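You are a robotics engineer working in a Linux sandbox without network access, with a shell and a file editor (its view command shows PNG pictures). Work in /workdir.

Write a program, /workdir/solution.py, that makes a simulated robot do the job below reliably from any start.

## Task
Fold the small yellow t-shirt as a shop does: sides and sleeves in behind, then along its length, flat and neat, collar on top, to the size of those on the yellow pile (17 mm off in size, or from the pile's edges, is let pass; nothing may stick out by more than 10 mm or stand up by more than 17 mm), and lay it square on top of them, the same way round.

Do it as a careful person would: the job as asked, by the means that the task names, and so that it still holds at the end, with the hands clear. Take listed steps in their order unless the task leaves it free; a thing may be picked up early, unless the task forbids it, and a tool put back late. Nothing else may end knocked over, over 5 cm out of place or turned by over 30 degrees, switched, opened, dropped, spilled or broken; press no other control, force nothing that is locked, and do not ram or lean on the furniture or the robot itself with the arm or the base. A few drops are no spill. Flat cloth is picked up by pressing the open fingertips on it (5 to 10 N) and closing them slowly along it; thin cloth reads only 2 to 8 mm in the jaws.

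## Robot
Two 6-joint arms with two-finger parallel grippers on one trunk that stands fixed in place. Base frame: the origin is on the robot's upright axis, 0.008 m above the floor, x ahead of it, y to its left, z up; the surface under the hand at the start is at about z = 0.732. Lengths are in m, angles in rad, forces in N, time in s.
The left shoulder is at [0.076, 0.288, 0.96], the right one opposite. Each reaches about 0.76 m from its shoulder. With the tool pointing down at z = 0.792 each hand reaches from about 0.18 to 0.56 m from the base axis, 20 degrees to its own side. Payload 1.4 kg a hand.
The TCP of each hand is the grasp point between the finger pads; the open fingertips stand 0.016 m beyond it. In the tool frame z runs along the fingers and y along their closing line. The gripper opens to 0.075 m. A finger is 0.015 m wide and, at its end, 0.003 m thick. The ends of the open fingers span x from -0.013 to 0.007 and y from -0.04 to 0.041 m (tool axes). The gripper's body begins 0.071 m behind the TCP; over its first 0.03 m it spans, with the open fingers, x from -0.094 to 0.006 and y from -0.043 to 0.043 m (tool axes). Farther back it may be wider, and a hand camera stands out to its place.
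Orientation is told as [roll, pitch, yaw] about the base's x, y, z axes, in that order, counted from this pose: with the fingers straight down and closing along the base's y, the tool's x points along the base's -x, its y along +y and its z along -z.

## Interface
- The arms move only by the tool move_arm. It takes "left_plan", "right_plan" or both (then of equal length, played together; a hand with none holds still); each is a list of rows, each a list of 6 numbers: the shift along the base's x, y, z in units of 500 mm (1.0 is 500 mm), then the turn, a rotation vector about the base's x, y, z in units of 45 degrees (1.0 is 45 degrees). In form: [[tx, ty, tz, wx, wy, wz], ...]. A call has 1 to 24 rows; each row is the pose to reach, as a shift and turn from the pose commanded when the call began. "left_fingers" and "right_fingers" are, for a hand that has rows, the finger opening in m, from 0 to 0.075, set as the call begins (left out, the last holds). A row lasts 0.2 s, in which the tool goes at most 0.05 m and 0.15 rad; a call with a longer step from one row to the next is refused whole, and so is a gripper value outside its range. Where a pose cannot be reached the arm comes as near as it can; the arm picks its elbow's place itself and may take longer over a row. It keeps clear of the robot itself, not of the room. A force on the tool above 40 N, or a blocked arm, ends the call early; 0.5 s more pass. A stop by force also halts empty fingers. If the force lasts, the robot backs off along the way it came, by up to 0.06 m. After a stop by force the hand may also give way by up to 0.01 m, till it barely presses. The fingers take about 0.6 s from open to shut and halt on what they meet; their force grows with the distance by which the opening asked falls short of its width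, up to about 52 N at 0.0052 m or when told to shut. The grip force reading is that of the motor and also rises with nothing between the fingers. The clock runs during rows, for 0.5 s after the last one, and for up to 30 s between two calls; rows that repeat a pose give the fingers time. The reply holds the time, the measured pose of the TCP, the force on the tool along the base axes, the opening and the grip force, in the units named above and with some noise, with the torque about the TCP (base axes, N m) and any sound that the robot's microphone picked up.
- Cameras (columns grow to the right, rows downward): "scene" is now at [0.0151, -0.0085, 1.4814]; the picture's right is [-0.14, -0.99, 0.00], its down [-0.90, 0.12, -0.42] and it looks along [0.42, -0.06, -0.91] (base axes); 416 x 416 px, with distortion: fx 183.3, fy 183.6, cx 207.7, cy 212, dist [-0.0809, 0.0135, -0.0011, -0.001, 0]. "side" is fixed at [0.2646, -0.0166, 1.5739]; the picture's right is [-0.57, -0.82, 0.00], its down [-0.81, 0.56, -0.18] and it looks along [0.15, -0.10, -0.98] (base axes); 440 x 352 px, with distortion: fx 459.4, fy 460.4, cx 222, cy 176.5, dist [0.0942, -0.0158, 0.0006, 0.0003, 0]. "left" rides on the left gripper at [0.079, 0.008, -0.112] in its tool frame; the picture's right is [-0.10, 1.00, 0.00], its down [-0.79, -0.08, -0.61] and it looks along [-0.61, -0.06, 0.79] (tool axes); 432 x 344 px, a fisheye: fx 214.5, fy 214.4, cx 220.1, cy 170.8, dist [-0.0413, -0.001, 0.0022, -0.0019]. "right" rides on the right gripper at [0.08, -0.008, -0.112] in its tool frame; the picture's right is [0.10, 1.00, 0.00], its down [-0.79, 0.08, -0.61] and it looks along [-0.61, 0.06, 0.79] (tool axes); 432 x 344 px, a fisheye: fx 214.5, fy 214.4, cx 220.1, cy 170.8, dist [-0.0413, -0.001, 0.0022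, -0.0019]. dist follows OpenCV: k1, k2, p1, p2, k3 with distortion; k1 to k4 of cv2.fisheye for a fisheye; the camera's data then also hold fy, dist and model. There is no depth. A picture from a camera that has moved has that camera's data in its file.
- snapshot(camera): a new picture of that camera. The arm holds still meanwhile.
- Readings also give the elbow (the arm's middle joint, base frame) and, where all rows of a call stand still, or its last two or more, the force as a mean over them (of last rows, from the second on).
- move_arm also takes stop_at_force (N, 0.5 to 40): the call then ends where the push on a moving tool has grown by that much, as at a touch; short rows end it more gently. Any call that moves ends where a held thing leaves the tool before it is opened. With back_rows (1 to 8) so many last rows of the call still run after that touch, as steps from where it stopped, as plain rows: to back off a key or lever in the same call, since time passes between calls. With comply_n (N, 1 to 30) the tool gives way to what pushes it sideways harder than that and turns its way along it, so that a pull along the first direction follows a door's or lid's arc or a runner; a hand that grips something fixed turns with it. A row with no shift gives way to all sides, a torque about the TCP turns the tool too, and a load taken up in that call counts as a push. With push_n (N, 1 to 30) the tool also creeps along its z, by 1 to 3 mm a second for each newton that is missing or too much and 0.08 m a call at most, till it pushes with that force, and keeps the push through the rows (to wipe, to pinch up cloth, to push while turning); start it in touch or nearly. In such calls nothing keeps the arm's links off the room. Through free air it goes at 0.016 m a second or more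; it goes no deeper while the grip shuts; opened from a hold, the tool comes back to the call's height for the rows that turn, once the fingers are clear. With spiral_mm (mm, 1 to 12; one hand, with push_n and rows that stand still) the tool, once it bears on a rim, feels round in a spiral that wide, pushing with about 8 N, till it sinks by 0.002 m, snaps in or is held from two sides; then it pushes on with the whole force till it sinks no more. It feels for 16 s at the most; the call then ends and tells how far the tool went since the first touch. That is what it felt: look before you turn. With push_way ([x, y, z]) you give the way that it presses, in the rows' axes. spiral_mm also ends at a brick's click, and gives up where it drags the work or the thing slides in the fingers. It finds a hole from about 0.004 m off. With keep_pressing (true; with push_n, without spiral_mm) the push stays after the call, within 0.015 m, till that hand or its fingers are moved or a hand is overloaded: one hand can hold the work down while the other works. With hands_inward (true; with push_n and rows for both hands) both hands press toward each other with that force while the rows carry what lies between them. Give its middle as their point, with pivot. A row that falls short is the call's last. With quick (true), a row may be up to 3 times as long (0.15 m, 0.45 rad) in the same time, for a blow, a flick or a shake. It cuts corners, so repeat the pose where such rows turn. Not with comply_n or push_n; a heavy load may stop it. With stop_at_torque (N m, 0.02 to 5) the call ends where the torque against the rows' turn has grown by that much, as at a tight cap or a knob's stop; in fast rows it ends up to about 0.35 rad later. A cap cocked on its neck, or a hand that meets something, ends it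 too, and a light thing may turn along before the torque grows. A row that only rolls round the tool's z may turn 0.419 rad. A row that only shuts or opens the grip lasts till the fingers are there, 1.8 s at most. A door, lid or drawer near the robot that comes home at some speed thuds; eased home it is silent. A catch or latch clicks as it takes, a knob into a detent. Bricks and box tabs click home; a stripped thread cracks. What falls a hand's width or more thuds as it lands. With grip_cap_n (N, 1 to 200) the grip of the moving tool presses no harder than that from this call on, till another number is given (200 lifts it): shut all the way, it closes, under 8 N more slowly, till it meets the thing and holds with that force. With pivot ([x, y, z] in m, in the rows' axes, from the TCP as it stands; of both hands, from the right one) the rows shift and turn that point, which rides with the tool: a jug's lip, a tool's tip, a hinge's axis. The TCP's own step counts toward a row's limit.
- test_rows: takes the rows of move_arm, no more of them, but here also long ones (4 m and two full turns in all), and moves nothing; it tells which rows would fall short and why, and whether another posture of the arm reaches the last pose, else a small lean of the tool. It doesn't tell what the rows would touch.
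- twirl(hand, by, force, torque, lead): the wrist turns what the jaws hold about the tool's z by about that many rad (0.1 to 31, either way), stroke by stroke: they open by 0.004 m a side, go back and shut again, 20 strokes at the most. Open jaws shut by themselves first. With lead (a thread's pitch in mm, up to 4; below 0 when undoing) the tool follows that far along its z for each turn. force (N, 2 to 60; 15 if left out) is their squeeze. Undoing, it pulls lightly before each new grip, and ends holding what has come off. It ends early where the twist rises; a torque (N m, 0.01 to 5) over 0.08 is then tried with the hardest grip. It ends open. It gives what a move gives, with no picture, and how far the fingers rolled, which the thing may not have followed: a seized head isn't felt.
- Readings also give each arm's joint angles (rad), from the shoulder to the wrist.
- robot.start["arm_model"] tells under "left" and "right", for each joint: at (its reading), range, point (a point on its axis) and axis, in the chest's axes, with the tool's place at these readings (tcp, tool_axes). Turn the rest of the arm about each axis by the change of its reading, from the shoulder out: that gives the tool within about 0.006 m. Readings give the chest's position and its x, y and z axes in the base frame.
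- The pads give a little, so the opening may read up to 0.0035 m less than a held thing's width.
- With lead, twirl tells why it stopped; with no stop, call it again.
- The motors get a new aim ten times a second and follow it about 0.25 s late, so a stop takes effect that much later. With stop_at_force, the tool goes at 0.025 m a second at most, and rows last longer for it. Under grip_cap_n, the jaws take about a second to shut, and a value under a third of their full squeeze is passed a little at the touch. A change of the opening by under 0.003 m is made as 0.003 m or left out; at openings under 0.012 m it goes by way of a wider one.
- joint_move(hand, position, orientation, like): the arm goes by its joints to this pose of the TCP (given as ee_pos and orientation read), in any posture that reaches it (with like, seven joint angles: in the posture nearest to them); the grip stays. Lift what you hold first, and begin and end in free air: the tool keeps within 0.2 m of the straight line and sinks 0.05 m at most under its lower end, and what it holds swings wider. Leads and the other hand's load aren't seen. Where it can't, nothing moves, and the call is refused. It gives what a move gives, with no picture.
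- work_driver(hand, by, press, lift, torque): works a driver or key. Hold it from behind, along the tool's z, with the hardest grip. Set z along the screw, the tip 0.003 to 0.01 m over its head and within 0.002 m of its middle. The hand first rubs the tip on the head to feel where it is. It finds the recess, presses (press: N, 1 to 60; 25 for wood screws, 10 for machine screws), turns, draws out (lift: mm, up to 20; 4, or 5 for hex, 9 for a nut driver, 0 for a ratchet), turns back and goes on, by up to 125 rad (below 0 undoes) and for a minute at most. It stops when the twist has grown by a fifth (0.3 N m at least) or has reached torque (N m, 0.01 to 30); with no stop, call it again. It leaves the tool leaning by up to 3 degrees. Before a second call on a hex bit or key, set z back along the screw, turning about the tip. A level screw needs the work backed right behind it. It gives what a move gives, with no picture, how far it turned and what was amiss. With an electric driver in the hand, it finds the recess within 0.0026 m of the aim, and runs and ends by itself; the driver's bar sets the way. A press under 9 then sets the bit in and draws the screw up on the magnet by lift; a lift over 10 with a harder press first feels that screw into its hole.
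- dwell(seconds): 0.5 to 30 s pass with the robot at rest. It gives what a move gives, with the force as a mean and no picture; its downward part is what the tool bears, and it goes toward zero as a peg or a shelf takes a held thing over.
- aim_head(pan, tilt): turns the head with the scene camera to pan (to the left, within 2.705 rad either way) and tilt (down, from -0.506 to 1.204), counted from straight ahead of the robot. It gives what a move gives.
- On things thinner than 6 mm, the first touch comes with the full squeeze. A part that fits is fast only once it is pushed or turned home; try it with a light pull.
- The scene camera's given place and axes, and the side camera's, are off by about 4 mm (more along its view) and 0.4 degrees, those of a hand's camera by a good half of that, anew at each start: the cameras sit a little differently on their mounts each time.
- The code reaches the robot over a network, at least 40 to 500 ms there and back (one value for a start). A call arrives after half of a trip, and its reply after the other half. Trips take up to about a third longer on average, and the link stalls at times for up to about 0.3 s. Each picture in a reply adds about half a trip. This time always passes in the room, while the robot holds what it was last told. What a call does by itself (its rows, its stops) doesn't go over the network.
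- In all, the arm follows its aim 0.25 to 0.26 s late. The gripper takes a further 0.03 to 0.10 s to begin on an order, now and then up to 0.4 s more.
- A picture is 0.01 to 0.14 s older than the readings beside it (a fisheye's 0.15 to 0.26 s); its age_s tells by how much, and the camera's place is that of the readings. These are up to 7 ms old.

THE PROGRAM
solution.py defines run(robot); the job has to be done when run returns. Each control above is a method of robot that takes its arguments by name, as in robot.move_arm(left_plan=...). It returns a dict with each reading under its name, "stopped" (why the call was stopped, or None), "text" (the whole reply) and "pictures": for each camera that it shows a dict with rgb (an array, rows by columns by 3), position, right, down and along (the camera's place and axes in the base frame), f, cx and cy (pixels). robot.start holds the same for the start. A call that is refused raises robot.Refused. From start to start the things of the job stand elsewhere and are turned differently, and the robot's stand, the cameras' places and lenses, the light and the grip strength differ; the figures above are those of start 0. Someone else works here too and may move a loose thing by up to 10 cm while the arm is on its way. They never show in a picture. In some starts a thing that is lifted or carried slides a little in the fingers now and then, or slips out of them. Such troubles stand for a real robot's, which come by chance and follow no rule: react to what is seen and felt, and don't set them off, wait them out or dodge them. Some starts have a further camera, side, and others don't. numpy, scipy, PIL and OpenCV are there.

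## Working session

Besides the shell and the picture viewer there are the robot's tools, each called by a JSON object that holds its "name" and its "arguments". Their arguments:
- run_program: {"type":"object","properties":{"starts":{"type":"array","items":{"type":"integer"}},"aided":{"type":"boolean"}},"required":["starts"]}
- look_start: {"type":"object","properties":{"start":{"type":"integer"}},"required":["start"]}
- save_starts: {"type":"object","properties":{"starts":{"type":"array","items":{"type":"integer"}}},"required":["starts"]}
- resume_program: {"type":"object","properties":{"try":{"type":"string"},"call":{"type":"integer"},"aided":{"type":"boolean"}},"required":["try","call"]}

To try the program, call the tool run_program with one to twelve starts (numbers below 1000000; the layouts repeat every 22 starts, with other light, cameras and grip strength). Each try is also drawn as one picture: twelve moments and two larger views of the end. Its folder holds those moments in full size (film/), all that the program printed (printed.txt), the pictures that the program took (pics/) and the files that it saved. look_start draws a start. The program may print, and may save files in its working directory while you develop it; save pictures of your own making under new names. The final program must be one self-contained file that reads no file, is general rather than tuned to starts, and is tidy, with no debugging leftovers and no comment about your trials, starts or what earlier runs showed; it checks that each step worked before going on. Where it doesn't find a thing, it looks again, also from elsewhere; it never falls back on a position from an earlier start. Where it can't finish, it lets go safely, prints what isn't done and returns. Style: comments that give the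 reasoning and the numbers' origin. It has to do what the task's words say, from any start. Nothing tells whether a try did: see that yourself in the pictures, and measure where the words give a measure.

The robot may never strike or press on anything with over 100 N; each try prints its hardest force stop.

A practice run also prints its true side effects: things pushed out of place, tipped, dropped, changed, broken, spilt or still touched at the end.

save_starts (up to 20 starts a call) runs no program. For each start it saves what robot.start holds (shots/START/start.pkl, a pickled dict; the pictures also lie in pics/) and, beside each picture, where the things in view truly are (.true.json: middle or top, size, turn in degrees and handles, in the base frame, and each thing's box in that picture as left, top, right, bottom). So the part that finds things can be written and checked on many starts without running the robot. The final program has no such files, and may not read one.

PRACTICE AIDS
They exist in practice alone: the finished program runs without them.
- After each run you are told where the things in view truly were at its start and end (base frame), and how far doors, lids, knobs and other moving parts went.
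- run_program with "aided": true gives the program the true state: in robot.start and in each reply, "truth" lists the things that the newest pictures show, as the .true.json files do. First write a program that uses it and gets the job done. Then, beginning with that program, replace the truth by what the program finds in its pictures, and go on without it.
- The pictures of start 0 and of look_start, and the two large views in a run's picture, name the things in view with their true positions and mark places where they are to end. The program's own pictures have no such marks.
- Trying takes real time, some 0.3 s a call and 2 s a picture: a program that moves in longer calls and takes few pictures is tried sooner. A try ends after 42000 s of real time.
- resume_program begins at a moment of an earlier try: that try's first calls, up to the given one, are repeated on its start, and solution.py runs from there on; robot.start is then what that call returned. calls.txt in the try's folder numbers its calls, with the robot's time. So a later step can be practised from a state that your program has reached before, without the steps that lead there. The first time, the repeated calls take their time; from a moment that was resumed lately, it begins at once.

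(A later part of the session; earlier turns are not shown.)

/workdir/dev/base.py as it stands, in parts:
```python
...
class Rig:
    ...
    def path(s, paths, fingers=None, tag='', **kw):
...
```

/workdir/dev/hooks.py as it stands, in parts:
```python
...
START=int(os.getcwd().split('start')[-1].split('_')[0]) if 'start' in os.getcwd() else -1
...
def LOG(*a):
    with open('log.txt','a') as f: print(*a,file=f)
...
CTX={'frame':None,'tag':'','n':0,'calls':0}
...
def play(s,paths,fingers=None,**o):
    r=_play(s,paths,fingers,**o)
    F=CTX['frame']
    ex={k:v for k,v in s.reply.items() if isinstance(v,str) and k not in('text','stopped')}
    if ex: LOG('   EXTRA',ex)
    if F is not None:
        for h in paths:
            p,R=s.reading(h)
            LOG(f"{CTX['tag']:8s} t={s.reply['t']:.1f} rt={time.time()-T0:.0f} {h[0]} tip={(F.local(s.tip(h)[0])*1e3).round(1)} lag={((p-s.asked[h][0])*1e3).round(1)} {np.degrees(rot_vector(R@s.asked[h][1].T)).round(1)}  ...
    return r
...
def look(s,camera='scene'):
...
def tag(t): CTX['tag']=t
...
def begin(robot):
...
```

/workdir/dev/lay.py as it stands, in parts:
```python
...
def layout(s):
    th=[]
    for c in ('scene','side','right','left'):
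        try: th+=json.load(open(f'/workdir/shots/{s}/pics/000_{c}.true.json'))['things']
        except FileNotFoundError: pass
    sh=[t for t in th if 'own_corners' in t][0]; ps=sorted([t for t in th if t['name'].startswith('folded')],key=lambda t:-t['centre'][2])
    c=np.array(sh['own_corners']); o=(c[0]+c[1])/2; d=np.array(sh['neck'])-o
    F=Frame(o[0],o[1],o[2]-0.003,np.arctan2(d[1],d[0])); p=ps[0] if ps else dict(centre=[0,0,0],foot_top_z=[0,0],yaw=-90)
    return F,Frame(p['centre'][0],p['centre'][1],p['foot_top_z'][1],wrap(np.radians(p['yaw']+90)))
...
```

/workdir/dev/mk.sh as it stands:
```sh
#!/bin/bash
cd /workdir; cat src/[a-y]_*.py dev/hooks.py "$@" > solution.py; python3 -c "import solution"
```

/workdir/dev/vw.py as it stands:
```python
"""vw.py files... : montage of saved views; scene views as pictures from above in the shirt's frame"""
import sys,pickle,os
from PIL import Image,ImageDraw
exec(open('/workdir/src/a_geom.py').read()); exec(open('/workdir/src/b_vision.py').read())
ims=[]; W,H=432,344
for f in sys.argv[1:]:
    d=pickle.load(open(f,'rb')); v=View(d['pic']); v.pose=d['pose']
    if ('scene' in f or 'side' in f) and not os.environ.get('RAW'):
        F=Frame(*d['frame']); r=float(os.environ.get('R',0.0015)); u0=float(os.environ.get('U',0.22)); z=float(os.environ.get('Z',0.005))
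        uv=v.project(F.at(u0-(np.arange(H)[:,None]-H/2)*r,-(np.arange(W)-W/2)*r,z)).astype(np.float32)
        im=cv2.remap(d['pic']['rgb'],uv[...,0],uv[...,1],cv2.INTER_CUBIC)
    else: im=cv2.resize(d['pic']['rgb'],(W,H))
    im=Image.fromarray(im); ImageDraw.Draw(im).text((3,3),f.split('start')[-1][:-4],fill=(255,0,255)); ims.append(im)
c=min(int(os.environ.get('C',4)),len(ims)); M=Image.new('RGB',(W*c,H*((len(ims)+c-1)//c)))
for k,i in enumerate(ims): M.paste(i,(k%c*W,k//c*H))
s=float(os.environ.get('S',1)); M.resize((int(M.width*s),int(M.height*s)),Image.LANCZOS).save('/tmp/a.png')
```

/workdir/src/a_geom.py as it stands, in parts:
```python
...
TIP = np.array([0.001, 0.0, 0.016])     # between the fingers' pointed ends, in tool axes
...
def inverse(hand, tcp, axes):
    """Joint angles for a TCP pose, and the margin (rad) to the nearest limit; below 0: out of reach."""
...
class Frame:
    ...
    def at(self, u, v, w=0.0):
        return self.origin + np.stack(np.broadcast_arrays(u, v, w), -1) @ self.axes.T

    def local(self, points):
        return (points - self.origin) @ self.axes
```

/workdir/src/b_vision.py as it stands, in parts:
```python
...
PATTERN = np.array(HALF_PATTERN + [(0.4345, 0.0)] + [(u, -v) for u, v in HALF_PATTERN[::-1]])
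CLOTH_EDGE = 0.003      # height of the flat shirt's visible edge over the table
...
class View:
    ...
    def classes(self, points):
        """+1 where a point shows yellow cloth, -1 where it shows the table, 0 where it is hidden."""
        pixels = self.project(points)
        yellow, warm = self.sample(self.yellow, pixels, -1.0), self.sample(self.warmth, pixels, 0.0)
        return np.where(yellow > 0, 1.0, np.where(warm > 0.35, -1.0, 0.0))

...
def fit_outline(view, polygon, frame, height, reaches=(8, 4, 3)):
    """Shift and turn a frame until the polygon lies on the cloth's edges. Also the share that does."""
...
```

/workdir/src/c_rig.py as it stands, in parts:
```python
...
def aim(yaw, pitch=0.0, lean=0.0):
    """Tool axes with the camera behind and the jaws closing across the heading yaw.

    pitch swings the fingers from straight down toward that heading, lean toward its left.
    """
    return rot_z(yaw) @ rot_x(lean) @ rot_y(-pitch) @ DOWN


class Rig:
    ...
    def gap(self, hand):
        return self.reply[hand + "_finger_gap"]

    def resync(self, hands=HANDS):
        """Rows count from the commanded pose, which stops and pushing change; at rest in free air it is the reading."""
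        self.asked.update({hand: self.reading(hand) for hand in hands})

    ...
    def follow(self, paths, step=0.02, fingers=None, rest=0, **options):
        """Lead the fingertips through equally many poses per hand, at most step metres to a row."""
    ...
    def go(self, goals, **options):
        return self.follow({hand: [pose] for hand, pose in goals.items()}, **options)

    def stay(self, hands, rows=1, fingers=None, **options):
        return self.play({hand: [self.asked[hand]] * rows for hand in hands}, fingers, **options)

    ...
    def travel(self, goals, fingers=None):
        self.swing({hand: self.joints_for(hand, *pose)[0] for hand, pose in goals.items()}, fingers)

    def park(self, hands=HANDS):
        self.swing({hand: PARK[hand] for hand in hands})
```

View /tmp/a.png

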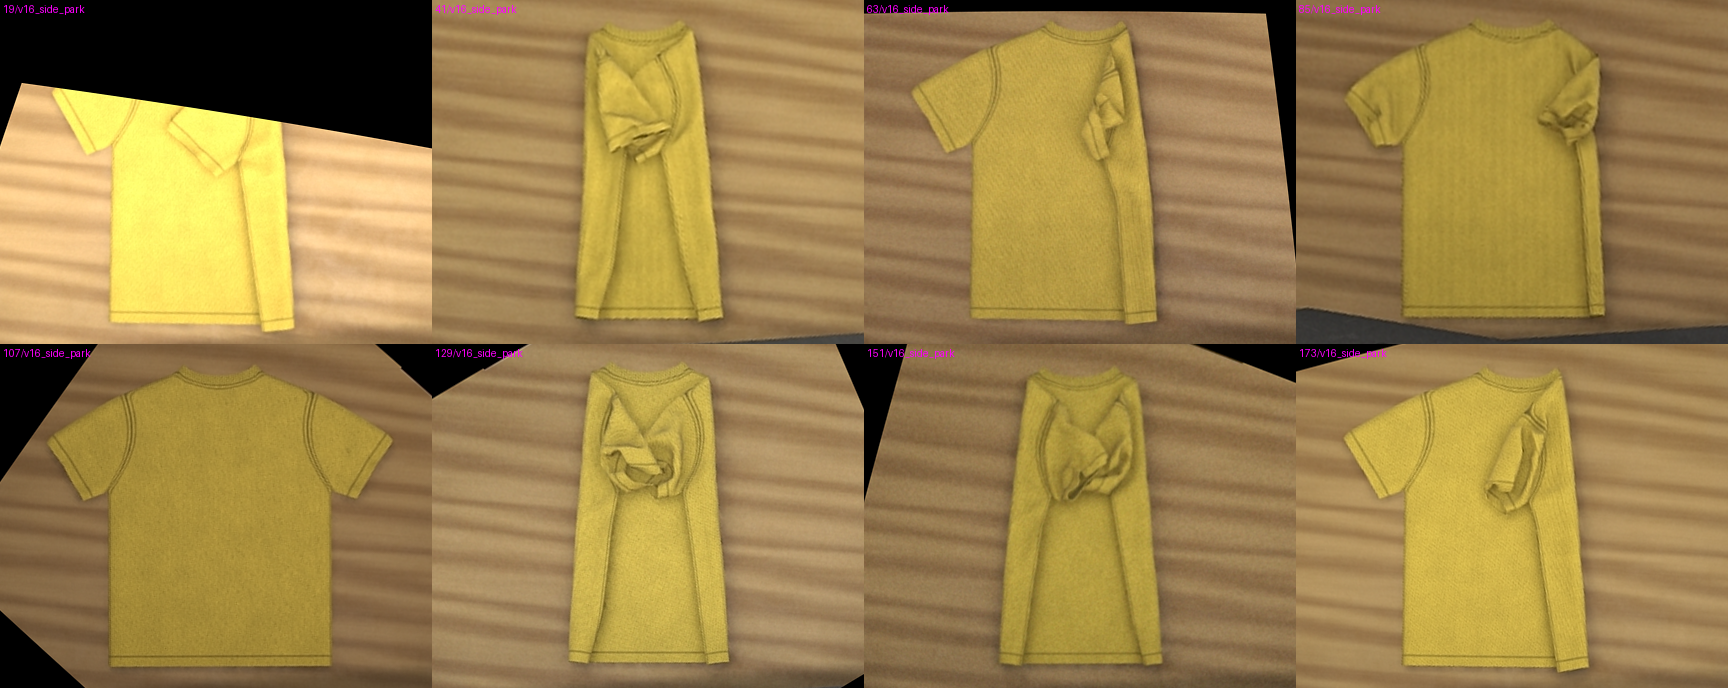

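```bash
cd /workdir && S=0.8 python3 dev/vw.py runs/010_start129/v0[2468]*.pkl runs/010_start151/v0[2468]*.pkl runs/010_start41/v0[2468]*.pkl; grep -E " r tip" runs/010_start85/log.txt | head -7 | cut -c1-150;  grep -E " r tip" runs/010_start129/log.txt | head -7 | cut -c1-150
```

```text
         t=63.7 rt=43 r tip=[ -87.1 -607.1  226.2] lag=[ 0.1 -0.4  2.4] [-0.1 -0.2  0.2] F=[0.1, -0.2, -0.1] gap=22.3 gf=0.0 m=0.23 
over     t=70.7 rt=46 r tip=[ 301.8 -235.7   69.8] lag=[-0.1 -0.8 -0.1] [-0.2  0.2  0.2] F=[0.3, 0.2, 1.2] gap=22.3 gf=0.1 m=0.73 
over     t=72.2 rt=50 r tip=[ 300.7 -235.1   16. ] lag=[0. 0. 0.] [0. 0. 0.] F=[-2.3, 0.3, 3.3] gap=22.3 gf=0.0 m=0.73 left hand out of reach, approac
press    t=73.9 rt=57 r tip=[ 302.2 -234.1   12.6] lag=[ 1.6  0.8 -3.6] [ 0.7 -0.7  0.3] F=[-2.5, -3.3, 4.0] gap=22.1 gf=0.1 m=0.74 
scoop    t=75.3 rt=65 r tip=[ 307.5 -231.7   13. ] lag=[0. 0. 0.] [0. 0. 0.] F=[-2.1, -2.7, 3.0] gap=22.1 gf=0.1 m=0.75 stopped in row 4 (right hand):
shut     t=79.7 rt=104 r tip=[ 316.2 -227.     5.8] lag=[ 9.1  3.9 -8. ] [ 1.3 -3.4  0.3] F=[-3.1, -1.6, 7.9] gap=1.3 gf=55.1 m=0.66 
lift     t=81.3 rt=122 r tip=[ 305.4 -221.6   12.4] lag=[0. 0. 0.] [0. 0. 0.] F=[0.5, -0.4, -0.7] gap=1.3 gf=54.5 m=0.79 left hand out of reach, appro
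         t=66.1 rt=43 r tip=[ -87.8 -607.   213.5] lag=[-0.4 -0.6 -2.6] [-0.1 -0.   0.2] F=[0.7, -2.2, 0.3] gap=30.4 gf=0.1 m=0.25 
over     t=73.4 rt=48 r tip=[ 303.4 -235.4   68.7] lag=[ 1.5 -0.4 -1.2] [-0.4  0.1 -0. ] F=[-0.1, 0.0, 1.6] gap=30.4 gf=0.1 m=0.81 
over     t=74.9 rt=51 r tip=[ 302.2 -236.7   21.3] lag=[0. 0. 0.] [0. 0. 0.] F=[0.2, -0.3, 3.5] gap=30.4 gf=0.1 m=0.78 left hand out of reach, approac
press    t=76.7 rt=56 r tip=[ 301.9 -234.4   17.2] lag=[ 0.2  2.  -4.4] [ 1.2 -0.7  0.9] F=[-4.9, -2.6, 7.0] gap=30.3 gf=0.1 m=0.74 
scoop    t=78.7 rt=70 r tip=[ 319.2 -215.1   17.7] lag=[ 4.4 -1.7 -3.6] [ 0.4 -1.7 -0.2] F=[-1.7, -4.2, 6.0] gap=30.3 gf=0.1 m=0.70 
shut     t=82.9 rt=107 r tip=[ 319.1 -210.8    3.9] lag=[  5.    2.3 -17.7] [ 1.6 -2.5  1.1] F=[-5.8, -2.7, 9.1] gap=0.9 gf=54.8 m=0.64 
lift     t=85.4 rt=128 r tip=[ 310.1 -209.5   39.9] lag=[ -5.   -1.3 -11.7] [-1.   2.1 -0.8] F=[0.8, -0.1, -3.2] gap=0.9 gf=54.6 m=0.89 
```

View /tmp/a.png

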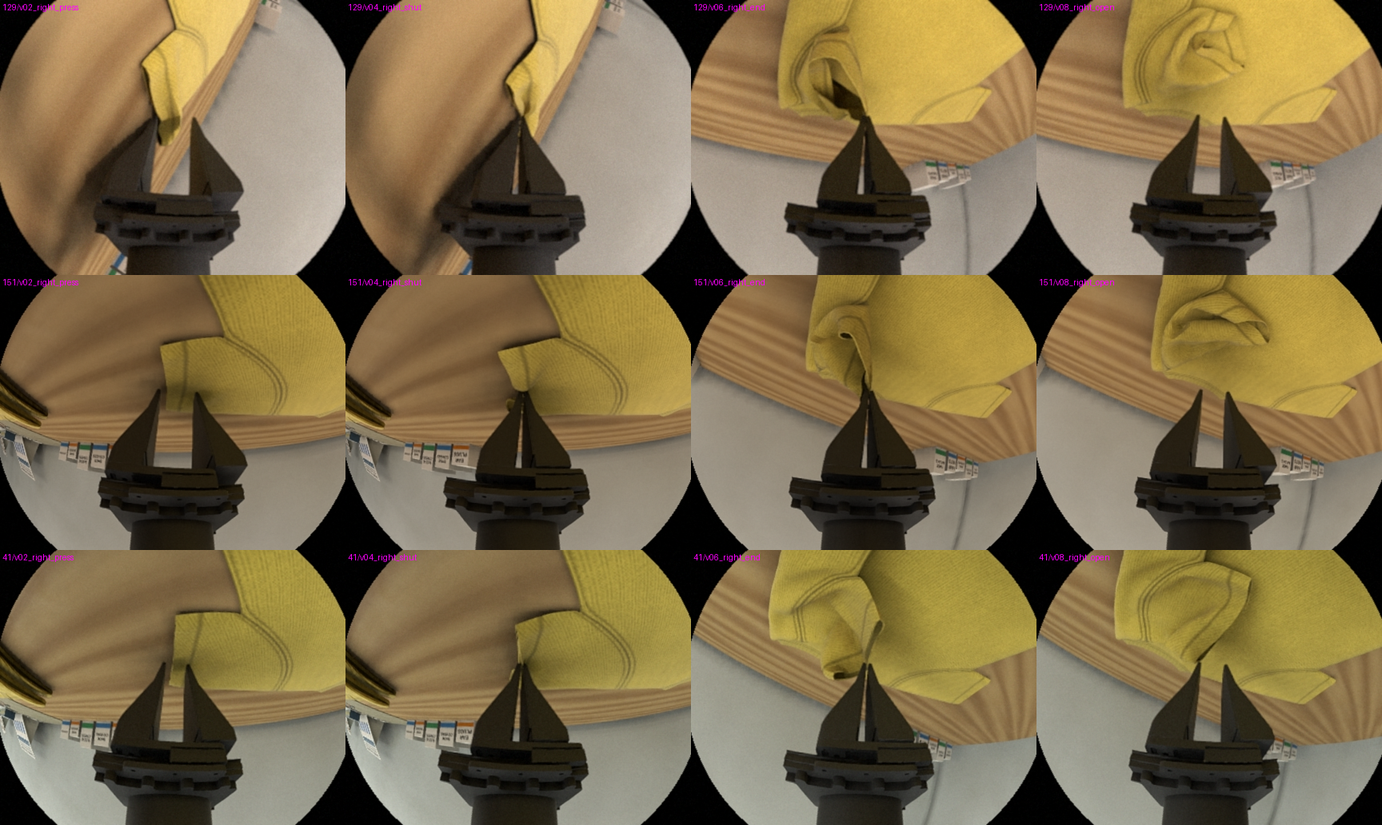

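```bash
cd /workdir && python3 - <<'E'
s=open('dev/hooks.py').read()
s=s.replace("""    ex={k:v for k,v in s.reply.items() if isinstance(v,str) and k not in('text','stopped')}""","""    ex={k:v for k,v in s.reply.items() if isinstance(v,str) and k not in('text','stopped','stops so far')}""")
s+='''
def widths(view,F,us=(0.02,0.12,0.22,0.32,0.40),z=0.01):
    vs=np.arange(-0.3,0.3,0.001); out=[]
    for u in us:
        m=np.nonzero(view.classes(F.at(u,vs,z))>0)[0]
        out.append((int(round(vs[m[-1]]*1e3)),int(round(vs[m[0]]*1e3))) if len(m) else (0,0))
    return np.array(out).T
'''
open('dev/hooks.py','w').write(s)
E
cat > dev/e6.py <<'E'
BASE=dict(t=0.5,beta=0.5,op=0.022,out=0.004,a0=0.0,a1=0.2,op2=0.022,sweep=0.03,hend=0.02,um=0.0,du=0.0,k=0.8,rho=0.55,rho1=0.55)
VAR=[({},dict(du=0.02)),
 (dict(du=0.04),dict(um=0.04)),
 (dict(um=0.07),dict(um=0.04,du=0.02)),
 (dict(t=0.15),dict(t=0.15,du=0.02)),
 (dict(t=0.15,um=0.04),dict(t=0.15,k=1.0)),
 (dict(t=0.3),dict(t=0.3,du=0.02)),
 (dict(t=0.3,um=0.04),dict(t=0.3,um=0.04,du=0.02)),
 (dict(k=1.0),dict(k=1.2)),
 (dict(k=0.55),dict(k=0.55,du=0.02)),
 (dict(t=0.3,k=1.0,um=0.04),dict(t=0.3,k=1.2,um=0.04)),
 (dict(t=0.3,k=0.55,um=0.04),dict(t=0.3,k=0.55)),
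 (dict(k=1.0,um=0.05,du=0.01),dict(k=0.55,um=0.06,du=0.01))]
def side_fold(rig,F,side,V,obs=True,line=0.093,extra=0.0):
    h='left' if side>0 else 'right'; P=dict(BASE,**V); rho=P['rho']
    u,v=np.array([0.247,0.204])+P['t']*np.array([0.091,0.058])
    b=P['op']/2-P['out']; u+=b*np.sin(rho); v-=b*np.cos(rho); d=v-line
    def pose(s,dz=0.0,din=0.0):
        th=np.pi*s
        return F.at(u+din*np.sin(rho)*np.cos(th)+P['um']*np.sin(th)+P['du']*(1-np.cos(th))/2,side*(line+d*np.cos(th)-din*np.cos(rho)),P['k']*d*np.sin(th)+(P['hend']+extra)*s+dz), aim(F.yaw+side*(rho-(rho+P['rho1'])*s),P['beta'],-side*(P['a0']-(P['a0']+P['a1'])*s))
    tag('over'); rig.travel({h:pose(0,0.06)},fingers=P['op'])
    rig.go({h:pose(0,0.008)})
    tag('press'); rig.stay([h],5,push_n=5,push_way=[0,0,-1])
    tag('shut'); rig.stay([h],3,fingers=0,push_n=5,push_way=[0,0,-1]); g=rig.gap(h)
    tag('lift'); rig.resync([h]); rig.go({h:pose(0.1,0.008)},step=0.015); rig.resync([h])
    tag('end'); r=rig.follow({h:[pose(s) for s in np.linspace(0.2,1,14)]},step=0.045)
    rig.look(h); w0=widths(rig.look(),F)
    tag('open'); rig.stay([h],1,fingers=P['op2'])
    tag('away'); r2=rig.follow({h:[pose(1,0,P['sweep']),pose(1,0.03,P['sweep'])]},step=0.012)
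    tag('park'); rig.go({h:(pose(1,0.08)[0],pose(0.8)[1])},step=0.03); rig.park([h]); w=widths(rig.look(),F); rig.look('side')
    LOG('RES',side,V,'gap %.1f'%(g*1e3),'edge',abs(w[0 if side>0 else 1]),'other',w[1 if side>0 else 0][[0,2]],r or '',r2 or '')
def run(robot):
    rig,F=begin(robot); V=VAR[START//22%len(VAR)]
    side_fold(rig,F,-1,V[0]); CTX['frame']=None; view=rig.look(); CTX['frame']=F
    F2,share=fit_outline(view,PATTERN[:12],F,CLOTH_EDGE); LOG('refit',F.local(F2.origin).round(4),round(np.degrees(F2.yaw-F.yaw),1),share)
    side_fold(rig,F2,1,V[1],extra=0.006)
E
dev/mk.sh dev/e6.py
```

```text
(no output)
```

{"name": "run_program", "arguments": {"starts": [19,41,63,85,107,129,151,173,195,217,239,261], "aided": true}}

```text
start 19: the program ran to its end; ended at 63 s after 33 calls; force stops 0; side effects: none; picture: runs/011_start19/film.png
truly, at the start (base frame, m): small yellow t-shirt middle [0.449, -0.004, 0.744], its own corners (two of the hem, then the upper outer ends) [[0.207, -0.155, 0.743], [0.229, 0.178, 0.744], [0.58, 0.24, 0.744], [0.546, -0.263, 0.744]], the middle of its top edge [0.651, -0.017, 0.743], 100% lying open
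truly, at the end (base frame, m): small yellow t-shirt middle [0.449, -0.004, 0.75], its own corners (two of the hem, then the upper outer ends) [[0.211, -0.072, 0.747], [0.294, 0.164, 0.745], [0.566, -0.09, 0.76], [0.546, 0.051, 0.753]], the middle of its top edge [0.648, -0.01, 0.743], 53% lying open; folded yellow t-shirt middle [0.341, -0.481, 0.773], turned -123.0 degrees; folded yellow t-shirt middle [0.351, -0.478, 0.752], turned -126.0 degrees

start 41: the program ran to its end; ended at 58 s after 33 calls; force stops 0; side effects: none; picture: runs/011_start41/film.png
truly, at the start (base frame, m): small yellow t-shirt middle [0.449, -0.004, 0.751], its own corners (two of the hem, then the upper outer ends) [[0.207, -0.155, 0.75], [0.229, 0.178, 0.751], [0.58, 0.24, 0.751], [0.546, -0.263, 0.751]], the middle of its top edge [0.651, -0.017, 0.75], 100% lying open; folded yellow t-shirt middle [0.341, -0.481, 0.78], turned -123.0 degrees; folded yellow t-shirt middle [0.351, -0.478, 0.759], turned -126.0 degrees
truly, at the end (base frame, m): small yellow t-shirt middle [0.46, 0.004, 0.758], its own corners (two of the hem, then the upper outer ends) [[0.273, -0.124, 0.75], [0.262, 0.128, 0.76], [0.548, -0.079, 0.768], [0.571, 0.053, 0.769]], the middle of its top edge [0.646, -0.022, 0.75], 51% lying open; folded yellow t-shirt middle [0.341, -0.481, 0.78], turned -123.0 degrees; folded yellow t-shirt middle [0.351, -0.478, 0.759], turned -126.0 degrees

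start 63: the program ran to its end; ended at 53 s after 33 calls; force stops 0; side effects: none; picture: runs/011_start63/film.png
truly, at the start (base frame, m): small yellow t-shirt middle [0.449, -0.004, 0.745], its own corners (two of the hem, then the upper outer ends) [[0.207, -0.155, 0.744], [0.229, 0.178, 0.745], [0.58, 0.24, 0.745], [0.546, -0.263, 0.745]], the middle of its top edge [0.651, -0.017, 0.744], 100% lying open; folded yellow t-shirt middle [0.341, -0.481, 0.774], turned -123.0 degrees; folded yellow t-shirt middle [0.351, -0.478, 0.752], turned -126.0 degrees
truly, at the end (base frame, m): small yellow t-shirt middle [0.474, -0.013, 0.753], its own corners (two of the hem, then the upper outer ends) [[0.302, -0.172, 0.744], [0.304, 0.148, 0.752], [0.592, -0.074, 0.756], [0.54, 0.05, 0.762]], the middle of its top edge [0.647, -0.018, 0.744], 53% lying open; folded yellow t-shirt middle [0.341, -0.481, 0.774], turned -123.0 degrees; folded yellow t-shirt middle [0.351, -0.478, 0.752], turned -126.0 degrees

start 85: the program ran to its end; ended at 56 s after 33 calls; force stops 0; side effects: none; picture: runs/011_start85/film.png
truly, at the start (base frame, m): small yellow t-shirt middle [0.449, -0.004, 0.741], its own corners (two of the hem, then the upper outer ends) [[0.207, -0.155, 0.741], [0.229, 0.178, 0.741], [0.58, 0.24, 0.742], [0.546, -0.263, 0.742]], the middle of its top edge [0.651, -0.017, 0.741], 100% lying open; folded yellow t-shirt middle [0.341, -0.481, 0.77], turned -123.0 degrees; folded yellow t-shirt middle [0.351, -0.478, 0.749], turned -126.0 degrees
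truly, at the end (base frame, m): small yellow t-shirt middle [0.444, 0.0, 0.749], its own corners (two of the hem, then the upper outer ends) [[0.211, -0.073, 0.746], [0.281, 0.156, 0.741], [0.489, 0.024, 0.784], [0.528, -0.011, 0.76]], the middle of its top edge [0.645, -0.011, 0.741], 52% lying open; folded yellow t-shirt middle [0.341, -0.481, 0.77], turned -123.0 degrees; folded yellow t-shirt middle [0.351, -0.478, 0.749], turned -126.0 degrees

start 107: the program ran to its end; ended at 50 s after 32 calls; force stops 0; side effects: none; picture: runs/011_start107/film.png
truly, at the start (base frame, m): small yellow t-shirt middle [0.449, -0.004, 0.738], its own corners (two of the hem, then the upper outer ends) [[0.207, -0.155, 0.737], [0.229, 0.178, 0.737], [0.58, 0.24, 0.738], [0.546, -0.263, 0.738]], the middle of its top edge [0.651, -0.017, 0.737], 100% lying open; folded yellow t-shirt middle [0.341, -0.481, 0.766], turned -123.0 degrees; folded yellow t-shirt middle [0.351, -0.478, 0.745], turned -126.0 degrees
truly, at the end (base frame, m): small yellow t-shirt middle [0.448, -0.008, 0.744], its own corners (two of the hem, then the upper outer ends) [[0.256, -0.161, 0.737], [0.266, 0.154, 0.738], [0.51, 0.017, 0.772], [0.549, -0.021, 0.757]], the middle of its top edge [0.643, 0.003, 0.737], 55% lying open; folded yellow t-shirt middle [0.341, -0.481, 0.766], turned -123.0 degrees; folded yellow t-shirt middle [0.351, -0.478, 0.745], turned -126.0 degrees

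start 129: the program ran to its end; ended at 68 s after 33 calls; force stops 0; side effects: none; picture: runs/011_start129/film.png
truly, at the start (base frame, m): small yellow t-shirt middle [0.449, -0.004, 0.75], its own corners (two of the hem, then the upper outer ends) [[0.207, -0.155, 0.75], [0.229, 0.178, 0.75], [0.58, 0.24, 0.751], [0.546, -0.263, 0.75]], the middle of its top edge [0.651, -0.017, 0.75], 100% lying open; folded yellow t-shirt middle [0.341, -0.481, 0.779], turned -123.0 degrees; folded yellow t-shirt middle [0.351, -0.478, 0.758], turned -126.0 degrees
truly, at the end (base frame, m): small yellow t-shirt middle [0.447, -0.002, 0.756], its own corners (two of the hem, then the upper outer ends) [[0.209, -0.059, 0.755], [0.293, 0.159, 0.75], [0.558, -0.019, 0.776], [0.54, 0.051, 0.771]], the middle of its top edge [0.645, -0.012, 0.75], 52% lying open; folded yellow t-shirt middle [0.341, -0.481, 0.779], turned -123.0 degrees; folded yellow t-shirt middle [0.351, -0.478, 0.758], turned -126.0 degrees

start 151: the program ran to its end; ended at 60 s after 33 calls; force stops 0; side effects: none; picture: runs/011_start151/film.png
truly, at the start (base frame, m): small yellow t-shirt middle [0.449, -0.004, 0.752], its own corners (two of the hem, then the upper outer ends) [[0.207, -0.155, 0.752], [0.229, 0.178, 0.752], [0.58, 0.24, 0.753], [0.546, -0.263, 0.752]], the middle of its top edge [0.651, -0.017, 0.751], 100% lying open; folded yellow t-shirt middle [0.341, -0.481, 0.781], turned -123.0 degrees; folded yellow t-shirt middle [0.351, -0.478, 0.76], turned -126.0 degrees
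truly, at the end (base frame, m): small yellow t-shirt middle [0.465, -0.001, 0.76], its own corners (two of the hem, then the upper outer ends) [[0.257, -0.136, 0.752], [0.317, 0.175, 0.762], [0.579, -0.021, 0.784], [0.524, 0.002, 0.777]], the middle of its top edge [0.647, -0.01, 0.751], 54% lying open; folded yellow t-shirt middle [0.341, -0.481, 0.781], turned -123.0 degrees; folded yellow t-shirt middle [0.351, -0.478, 0.76], turned -126.0 degrees

start 173: the program ran to its end; ended at 59 s after 33 calls; force stops 0; side effects: none; picture: runs/011_start173/film.png
truly, at the start (base frame, m): small yellow t-shirt middle [0.449, -0.004, 0.739], its own corners (two of the hem, then the upper outer ends) [[0.207, -0.155, 0.739], [0.229, 0.178, 0.739], [0.58, 0.24, 0.74], [0.546, -0.263, 0.74]], the middle of its top edge [0.651, -0.017, 0.739], 100% lying open; folded yellow t-shirt middle [0.341, -0.481, 0.768], turned -123.0 degrees; folded yellow t-shirt middle [0.351, -0.478, 0.747], turned -126.0 degrees
truly, at the end (base frame, m): small yellow t-shirt middle [0.445, -0.003, 0.749], its own corners (two of the hem, then the upper outer ends) [[0.244, -0.133, 0.743], [0.285, 0.175, 0.753], [0.507, -0.054, 0.793], [0.525, 0.037, 0.757]], the middle of its top edge [0.642, 0.007, 0.739], 50% lying open; folded yellow t-shirt middle [0.341, -0.481, 0.768], turned -123.0 degrees; folded yellow t-shirt middle [0.351, -0.478, 0.747], turned -126.0 degrees

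start 195: the program ran to its end; ended at 136 s after 73 calls; force stops 0; side effects: none; picture: runs/011_start195/film.png
truly, at the start (base frame, m): small yellow t-shirt middle [0.449, -0.004, 0.737], its own corners (two of the hem, then the upper outer ends) [[0.207, -0.155, 0.737], [0.229, 0.178, 0.737], [0.58, 0.24, 0.738], [0.546, -0.263, 0.738]], the middle of its top edge [0.651, -0.017, 0.737], 100% lying open; folded yellow t-shirt middle [0.341, -0.481, 0.766], turned -123.0 degrees; folded yellow t-shirt middle [0.351, -0.478, 0.745], turned -126.0 degrees
truly, at the end (base frame, m): small yellow t-shirt middle [0.447, -0.008, 0.743], its own corners (two of the hem, then the upper outer ends) [[0.212, -0.084, 0.741], [0.235, 0.063, 0.741], [0.569, -0.08, 0.76], [0.552, 0.034, 0.741]], the middle of its top edge [0.649, -0.01, 0.737], 52% lying open; folded yellow t-shirt middle [0.341, -0.481, 0.766], turned -123.0 degrees; folded yellow t-shirt middle [0.351, -0.478, 0.745], turned -126.0 degrees

start 217: the program ran to its end; ended at 112 s after 73 calls; force stops 0; side effects: none; picture: runs/011_start217/film.png
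truly, at the start (base frame, m): small yellow t-shirt middle [0.449, -0.004, 0.746], its own corners (two of the hem, then the upper outer ends) [[0.207, -0.155, 0.746], [0.229, 0.178, 0.746], [0.58, 0.24, 0.747], [0.546, -0.263, 0.747]], the middle of its top edge [0.651, -0.017, 0.746], 100% lying open; folded yellow t-shirt middle [0.341, -0.481, 0.775], turned -123.0 degrees; folded yellow t-shirt middle [0.351, -0.478, 0.754], turned -126.0 degrees
truly, at the end (base frame, m): small yellow t-shirt middle [0.457, -0.018, 0.755], its own corners (two of the hem, then the upper outer ends) [[0.249, -0.138, 0.747], [0.299, 0.15, 0.762], [0.525, -0.052, 0.794], [0.518, -0.018, 0.761]], the middle of its top edge [0.636, -0.025, 0.746], 51% lying open; folded yellow t-shirt middle [0.341, -0.481, 0.775], turned -123.0 degrees; folded yellow t-shirt middle [0.351, -0.478, 0.754], turned -126.0 degrees

start 239: the program ran to its end; ended at 113 s after 73 calls; force stops 0; side effects: none; picture: runs/011_start239/film.png
truly, at the start (base frame, m): small yellow t-shirt middle [0.449, -0.004, 0.744], its own corners (two of the hem, then the upper outer ends) [[0.207, -0.155, 0.743], [0.229, 0.178, 0.744], [0.58, 0.24, 0.744], [0.546, -0.263, 0.744]], the middle of its top edge [0.651, -0.017, 0.743], 100% lying open; folded yellow t-shirt middle [0.341, -0.481, 0.773], turned -123.0 degrees; folded yellow t-shirt middle [0.351, -0.478, 0.751], turned -126.0 degrees
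truly, at the end (base frame, m): small yellow t-shirt middle [0.451, -0.006, 0.75], its own corners (two of the hem, then the upper outer ends) [[0.235, -0.102, 0.749], [0.227, 0.086, 0.748], [0.56, -0.061, 0.762], [0.549, -0.015, 0.76]], the middle of its top edge [0.647, -0.013, 0.743], 54% lying open; folded yellow t-shirt middle [0.341, -0.481, 0.773], turned -123.0 degrees; folded yellow t-shirt middle [0.351, -0.478, 0.751], turned -126.0 degrees

start 261: the program ran to its end; ended at 134 s after 73 calls; force stops 0; side effects: none; picture: runs/011_start261/film.png
truly, at the start (base frame, m): small yellow t-shirt middle [0.449, -0.004, 0.744], its own corners (two of the hem, then the upper outer ends) [[0.207, -0.155, 0.743], [0.229, 0.178, 0.743], [0.58, 0.24, 0.744], [0.546, -0.263, 0.744]], the middle of its top edge [0.651, -0.017, 0.743], 100% lying open; folded yellow t-shirt middle [0.341, -0.481, 0.772], turned -123.0 degrees; folded yellow t-shirt middle [0.351, -0.478, 0.751], turned -126.0 degrees
truly, at the end (base frame, m): small yellow t-shirt middle [0.47, -0.017, 0.751], its own corners (two of the hem, then the upper outer ends) [[0.311, -0.175, 0.743], [0.296, 0.144, 0.744], [0.551, -0.098, 0.765], [0.551, 0.042, 0.759]], the middle of its top edge [0.644, -0.03, 0.743], 52% lying open; folded yellow t-shirt middle [0.341, -0.481, 0.772], turned -123.0 degrees; folded yellow t-shirt middle [0.351, -0.478, 0.751], turned -126.0 degrees
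```

```bash
cd /workdir; cat > dev/last.sh <<'E'
#!/bin/bash
# last.sh PATTERN [N] : of the newest run, each start's last (or Nth) view matching PATTERN
r=${RUN:-$(ls /workdir/runs | tail -1 | cut -c1-3)}
for d in $(ls -d /workdir/runs/${r}_start* | sort -t t -k3 -n -V); do if [ -z "$2" ]; then ls $d/v*$1*.pkl 2>/dev/null | tail -1; else ls $d/v*$1*.pkl 2>/dev/null | sed -n "$2p"; fi; done
E
cat > dev/g.sh <<'E'
#!/bin/bash
r=${RUN:-$(ls /workdir/runs | tail -1 | cut -c1-3)}
for d in $(ls -d /workdir/runs/${r}_start* | sort -V); do grep -E "$1" $d/log.txt | cut -c1-${2:-160} | sed "s/^/${d##*start} /"; done
E
chmod +x dev/*.sh; dev/g.sh "RES|refit"; python3 dev/vw.py $(dev/last.sh side_park)
```

```text
19 RES -1 {} gap 1.6 edge [108 101  91  86  80] other [164 160]  
19 refit [-0.0019 -0.0001  0.    ] -1.5 0.5793103448275863
19 RES 1 {'du': 0.02} gap 2.6 edge [ 71 129  79  88  93] other [-105  -83]  
41 RES -1 {'du': 0.04} gap 2.0 edge [ 80 102  68  84  95] other [161 161]  right hand out of reach, approached as far as the arm can: row 5 (row 5: the arm is stre
41 refit [-0.0019 -0.001   0.    ] -1.3 0.5517241379310345
41 RES 1 {'um': 0.04} gap 1.7 edge [ 33 126  98  90  92] other [-52 -60]  
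63 RES -1 {'um': 0.07} gap 1.8 edge [ 18 185 107  87  88] other [115 154]  
63 refit [ 0.0055 -0.0221  0.    ] 2.4 0.3931034482758621
63 RES 1 {'um': 0.04, 'du': 0.02} gap 1.8 edge [  0 149  93  91  94] other [  0 -85]  
85 RES -1 {'t': 0.15} gap 2.1 edge [103  97  87  84  84] other [164 159]  
85 refit [-0.0036  0.0004  0.    ] -1.8 0.5724137931034483
85 RES 1 {'t': 0.15, 'du': 0.02} gap 2.1 edge [109  97  86  90  93] other [-104  -77]  
107 RES -1 {'t': 0.15, 'um': 0.04} gap 1.9 edge [118 124  90  89  89] other [154 163]  
107 refit [ 0.001  -0.0083  0.    ] 0.7 0.5586206896551724
107 RES 1 {'t': 0.15, 'k': 1.0} gap 2.2 edge [124 103  88  85  89] other [-119  -85]  
129 RES -1 {'t': 0.3} gap 3.7 edge [104  96  87  88  86] other [164 160]  
129 refit [-0.004   0.0018  0.    ] -2.2 0.5724137931034483
129 RES 1 {'t': 0.3, 'du': 0.02} gap 3.3 edge [ 96 110  81  89  94] other [-102  -77]  
151 RES -1 {'t': 0.3, 'um': 0.04} gap 1.9 edge [102 126  84  85  87] other [149 160]  
151 refit [ 0.0024 -0.0115  0.    ] 1.2 0.47586206896551725
151 RES 1 {'t': 0.3, 'um': 0.04, 'du': 0.02} gap 3.4 edge [ 19 168  91  90  97] other [-87 -76]  
173 RES -1 {'k': 1.0} gap 1.1 edge [136  98  89  79  72] other [164 162]  
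173 refit [-0.0009 -0.0017  0.    ] -0.5 0.5655172413793104
173 RES 1 {'k': 1.2} gap 1.9 edge [ 49 130  85  80  74] other [-121  -81]  
195 RES -1 {'k': 0.55} gap 1.6 edge [112 106  97  88  83] other [164 162]  
195 refit [-0.0015 -0.0004  0.    ] -1.0 0.5724137931034483
195 RES 1 {'k': 0.55, 'du': 0.02} gap 2.4 edge [82 85 88 90 92] other [-111  -88]  
217 RES -1 {'t': 0.3, 'k': 1.0, 'um': 0.04} gap 2.1 edge [ 36 152  90  80  86] other [139 160]  
217 refit [ 0.0037 -0.0159  0.    ] 1.8 0.4206896551724138
217 RES 1 {'t': 0.3, 'k': 1.2, 'um': 0.04} gap 1.9 edge [  0 150  95  63  63] other [  0 -91]  
239 RES -1 {'t': 0.3, 'k': 0.55, 'um': 0.04} gap 1.8 edge [ 81 120  90  89  87] other [151 161]  
239 refit [ 0.002  -0.0097  0.    ] 0.9 0.5379310344827586
239 RES 1 {'t': 0.3, 'k': 0.55} gap 1.7 edge [103 102  95  93  90] other [-93 -82]  
261 RES -1 {'k': 1.0, 'um': 0.05, 'du': 0.01} gap 2.5 edge [ 35 193 114  82  88] other [112 156]  
261 refit [ 0.0003 -0.0075  0.    ] -0.3 0.4
261 RES 1 {'k': 0.55, 'um': 0.06, 'du': 0.01} gap 1.9 edge [  0 121  94  79  80] other [  0 -99]  sort: options '-nV' are incompatible
Traceback (most recent call last):
  File "/workdir/dev/vw.py", line 14, in <module>
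    c=min(int(os.environ.get('C',4)),len(ims)); M=Image.new('RGB',(W*c,H*((len(ims)+c-1)//c)))
                                                                          ~~~~~~~~~~~~~~^^~
ZeroDivisionError: integer division or modulo by zero
```

View /tmp/a.png

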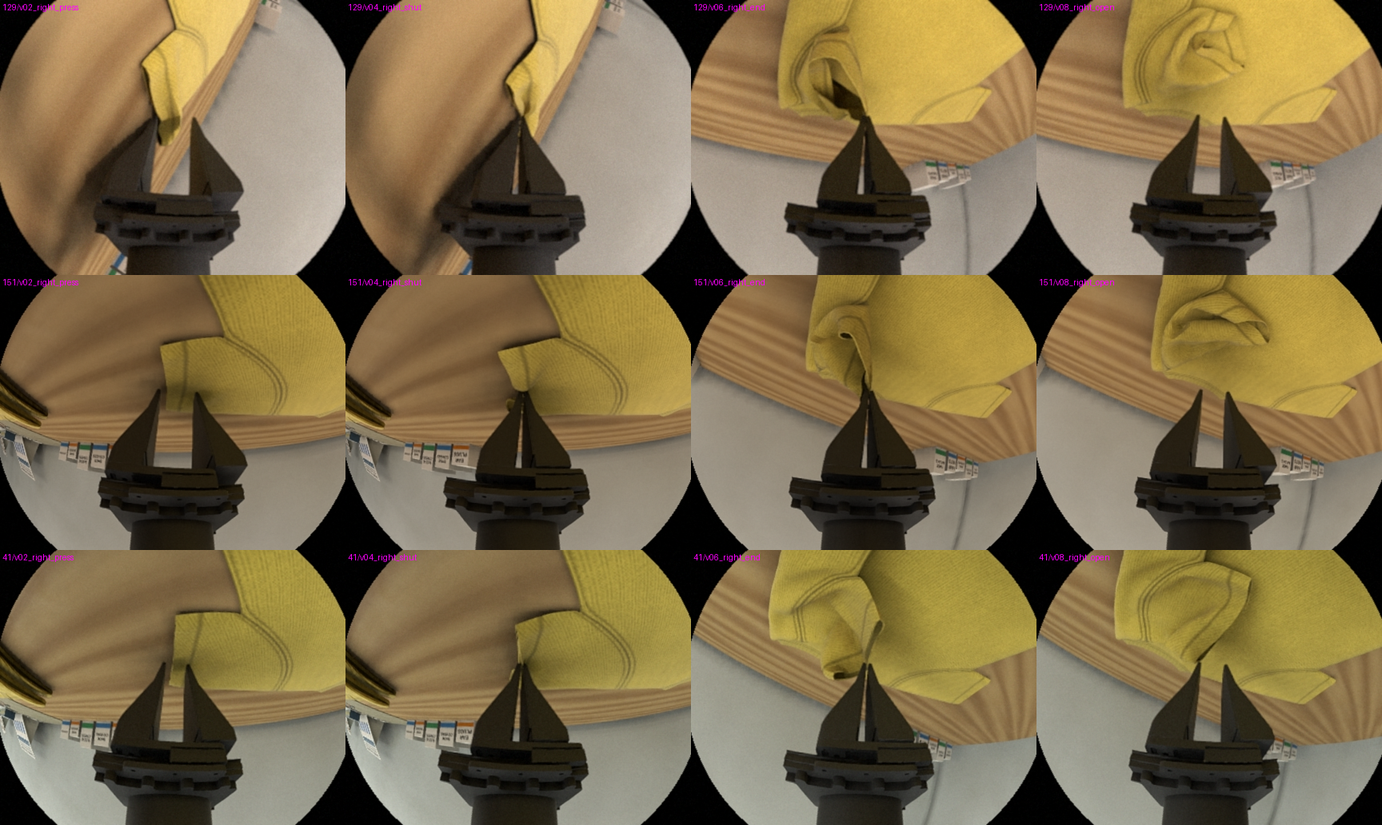

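```bash
cd /workdir && sed -i 's/sort -t t -k3 -n -V/sort -V/' dev/last.sh && sed -i "s/^ims=\[\]; W,H=432,344/os.system('rm -f \/tmp\/a.png'); ims=[]; W,H=int(os.environ.get('W',432)),int(os.environ.get('H',344))/" dev/vw.py && W=260 C=6 python3 dev/vw.py $(dev/last.sh side_park)
```

```text
(no output)
```

View /tmp/a.png

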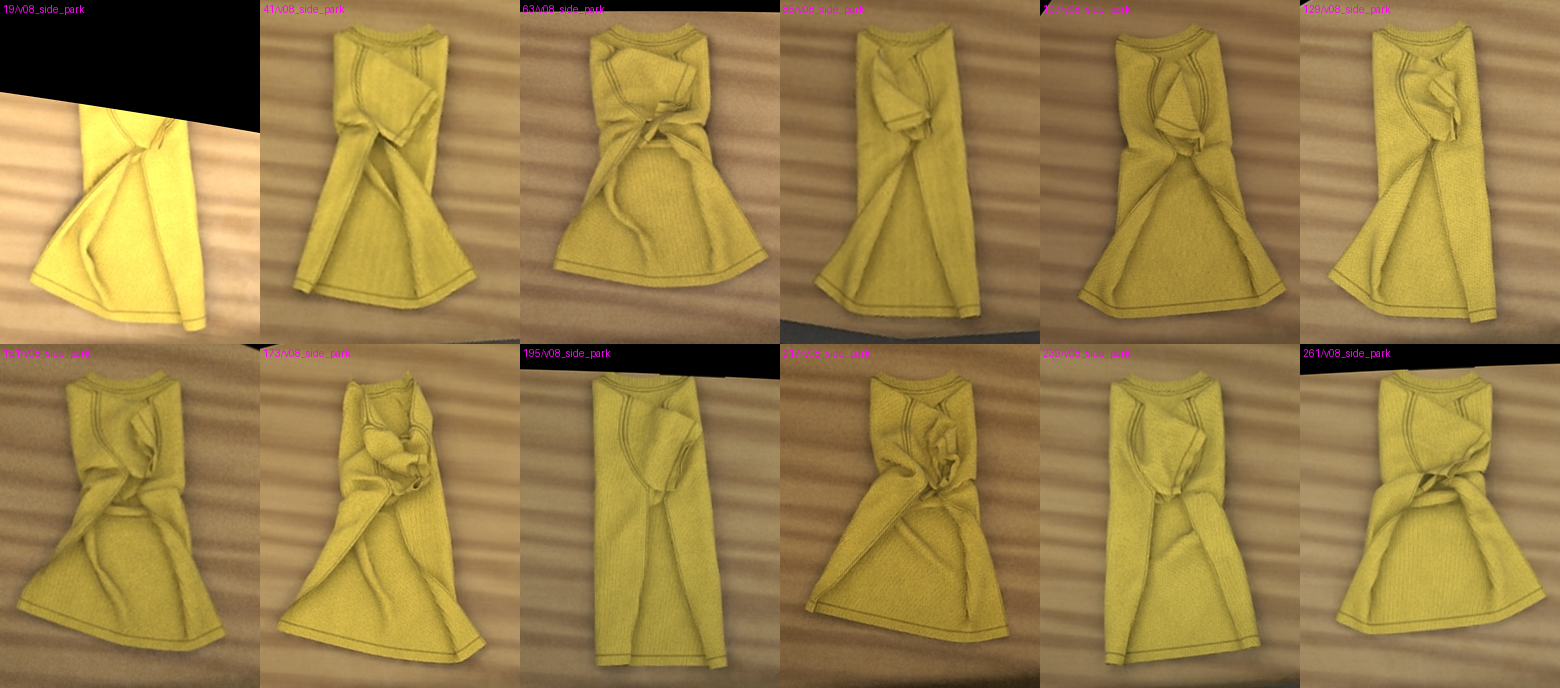

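```bash
cd /workdir && python3 - <<'E'
s=open('dev/lay.py').read()
s=s.replace("dict(centre=[0,0,0],foot_top_z=[0,0],yaw=-90)","{6:dict(centre=[0.57,-0.26,0],foot_top_z=[0,0.776],yaw=-75),19:dict(centre=[0.341,-0.481,0],foot_top_z=[0,0.783],yaw=-123)}[s]")
open('dev/lay.py','w').write(s)
E
cat > /tmp/t.py <<'E'
import sys; sys.path.insert(0,'/workdir/dev')
from lay import *
print('A2 end: margin by x (rows) and forward lean')
for pitch in (0.55,0.7):
  for x in (0.22,0.5,0.55,0.6,0.65,0.69,0.73):
    print(pitch,x,[float(round(inverse('right',np.array([x,-0.06,0.77])-(A:=aim(np.pi/2,pitch,-l))@TIP,A)[1],2)) for l in (-0.3,0,0.3,0.6,0.9,1.1)])
print('pile: feasible lean range at fold end per heading/pitch')
for s in range(22):
    F,P=layout(s); row=[]
    for hd in (1,-1):
        for pitch in (-0.4,0,0.4):
            ok=[l for l in np.arange(-0.3,1.21,0.1) if inverse('right',P.at(-0.095,0,0.015)-(A:=aim(P.yaw+hd*np.pi/2,pitch,-hd*l))@TIP,A)[1]>0.08]
            row.append('%4.1f..%3.1f'%(ok[0],ok[-1]) if ok else '    -    ')
    hang=[max(inverse('right',P.at(0.1,0,0.24)-(A:=aim(P.yaw+hd*np.pi/2,0,-hd*l))@TIP,A)[1] for l in (0,.3,.6)) for hd in (1,-1)]
    print('%2d'%s,P.at(-0.095,0)[:2].round(2),' '.join(row),np.round(hang,2))
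E
python3 /tmp/t.py
```

```text
A2 end: margin by x (rows) and forward leanTraceback (most recent call last):
  File "/tmp/t.py", line 6, in <module>
    print(pitch,x,[float(round(inverse('right',np.array([x,-0.06,0.77])-(A:=aim(np.pi/2,pitch,-l))@TIP,A)[1],2)) for l in (-0.3,0,0.3,0.6,0.9,1.1)])
                                                                            ^^^
NameError: name 'aim' is not defined
```

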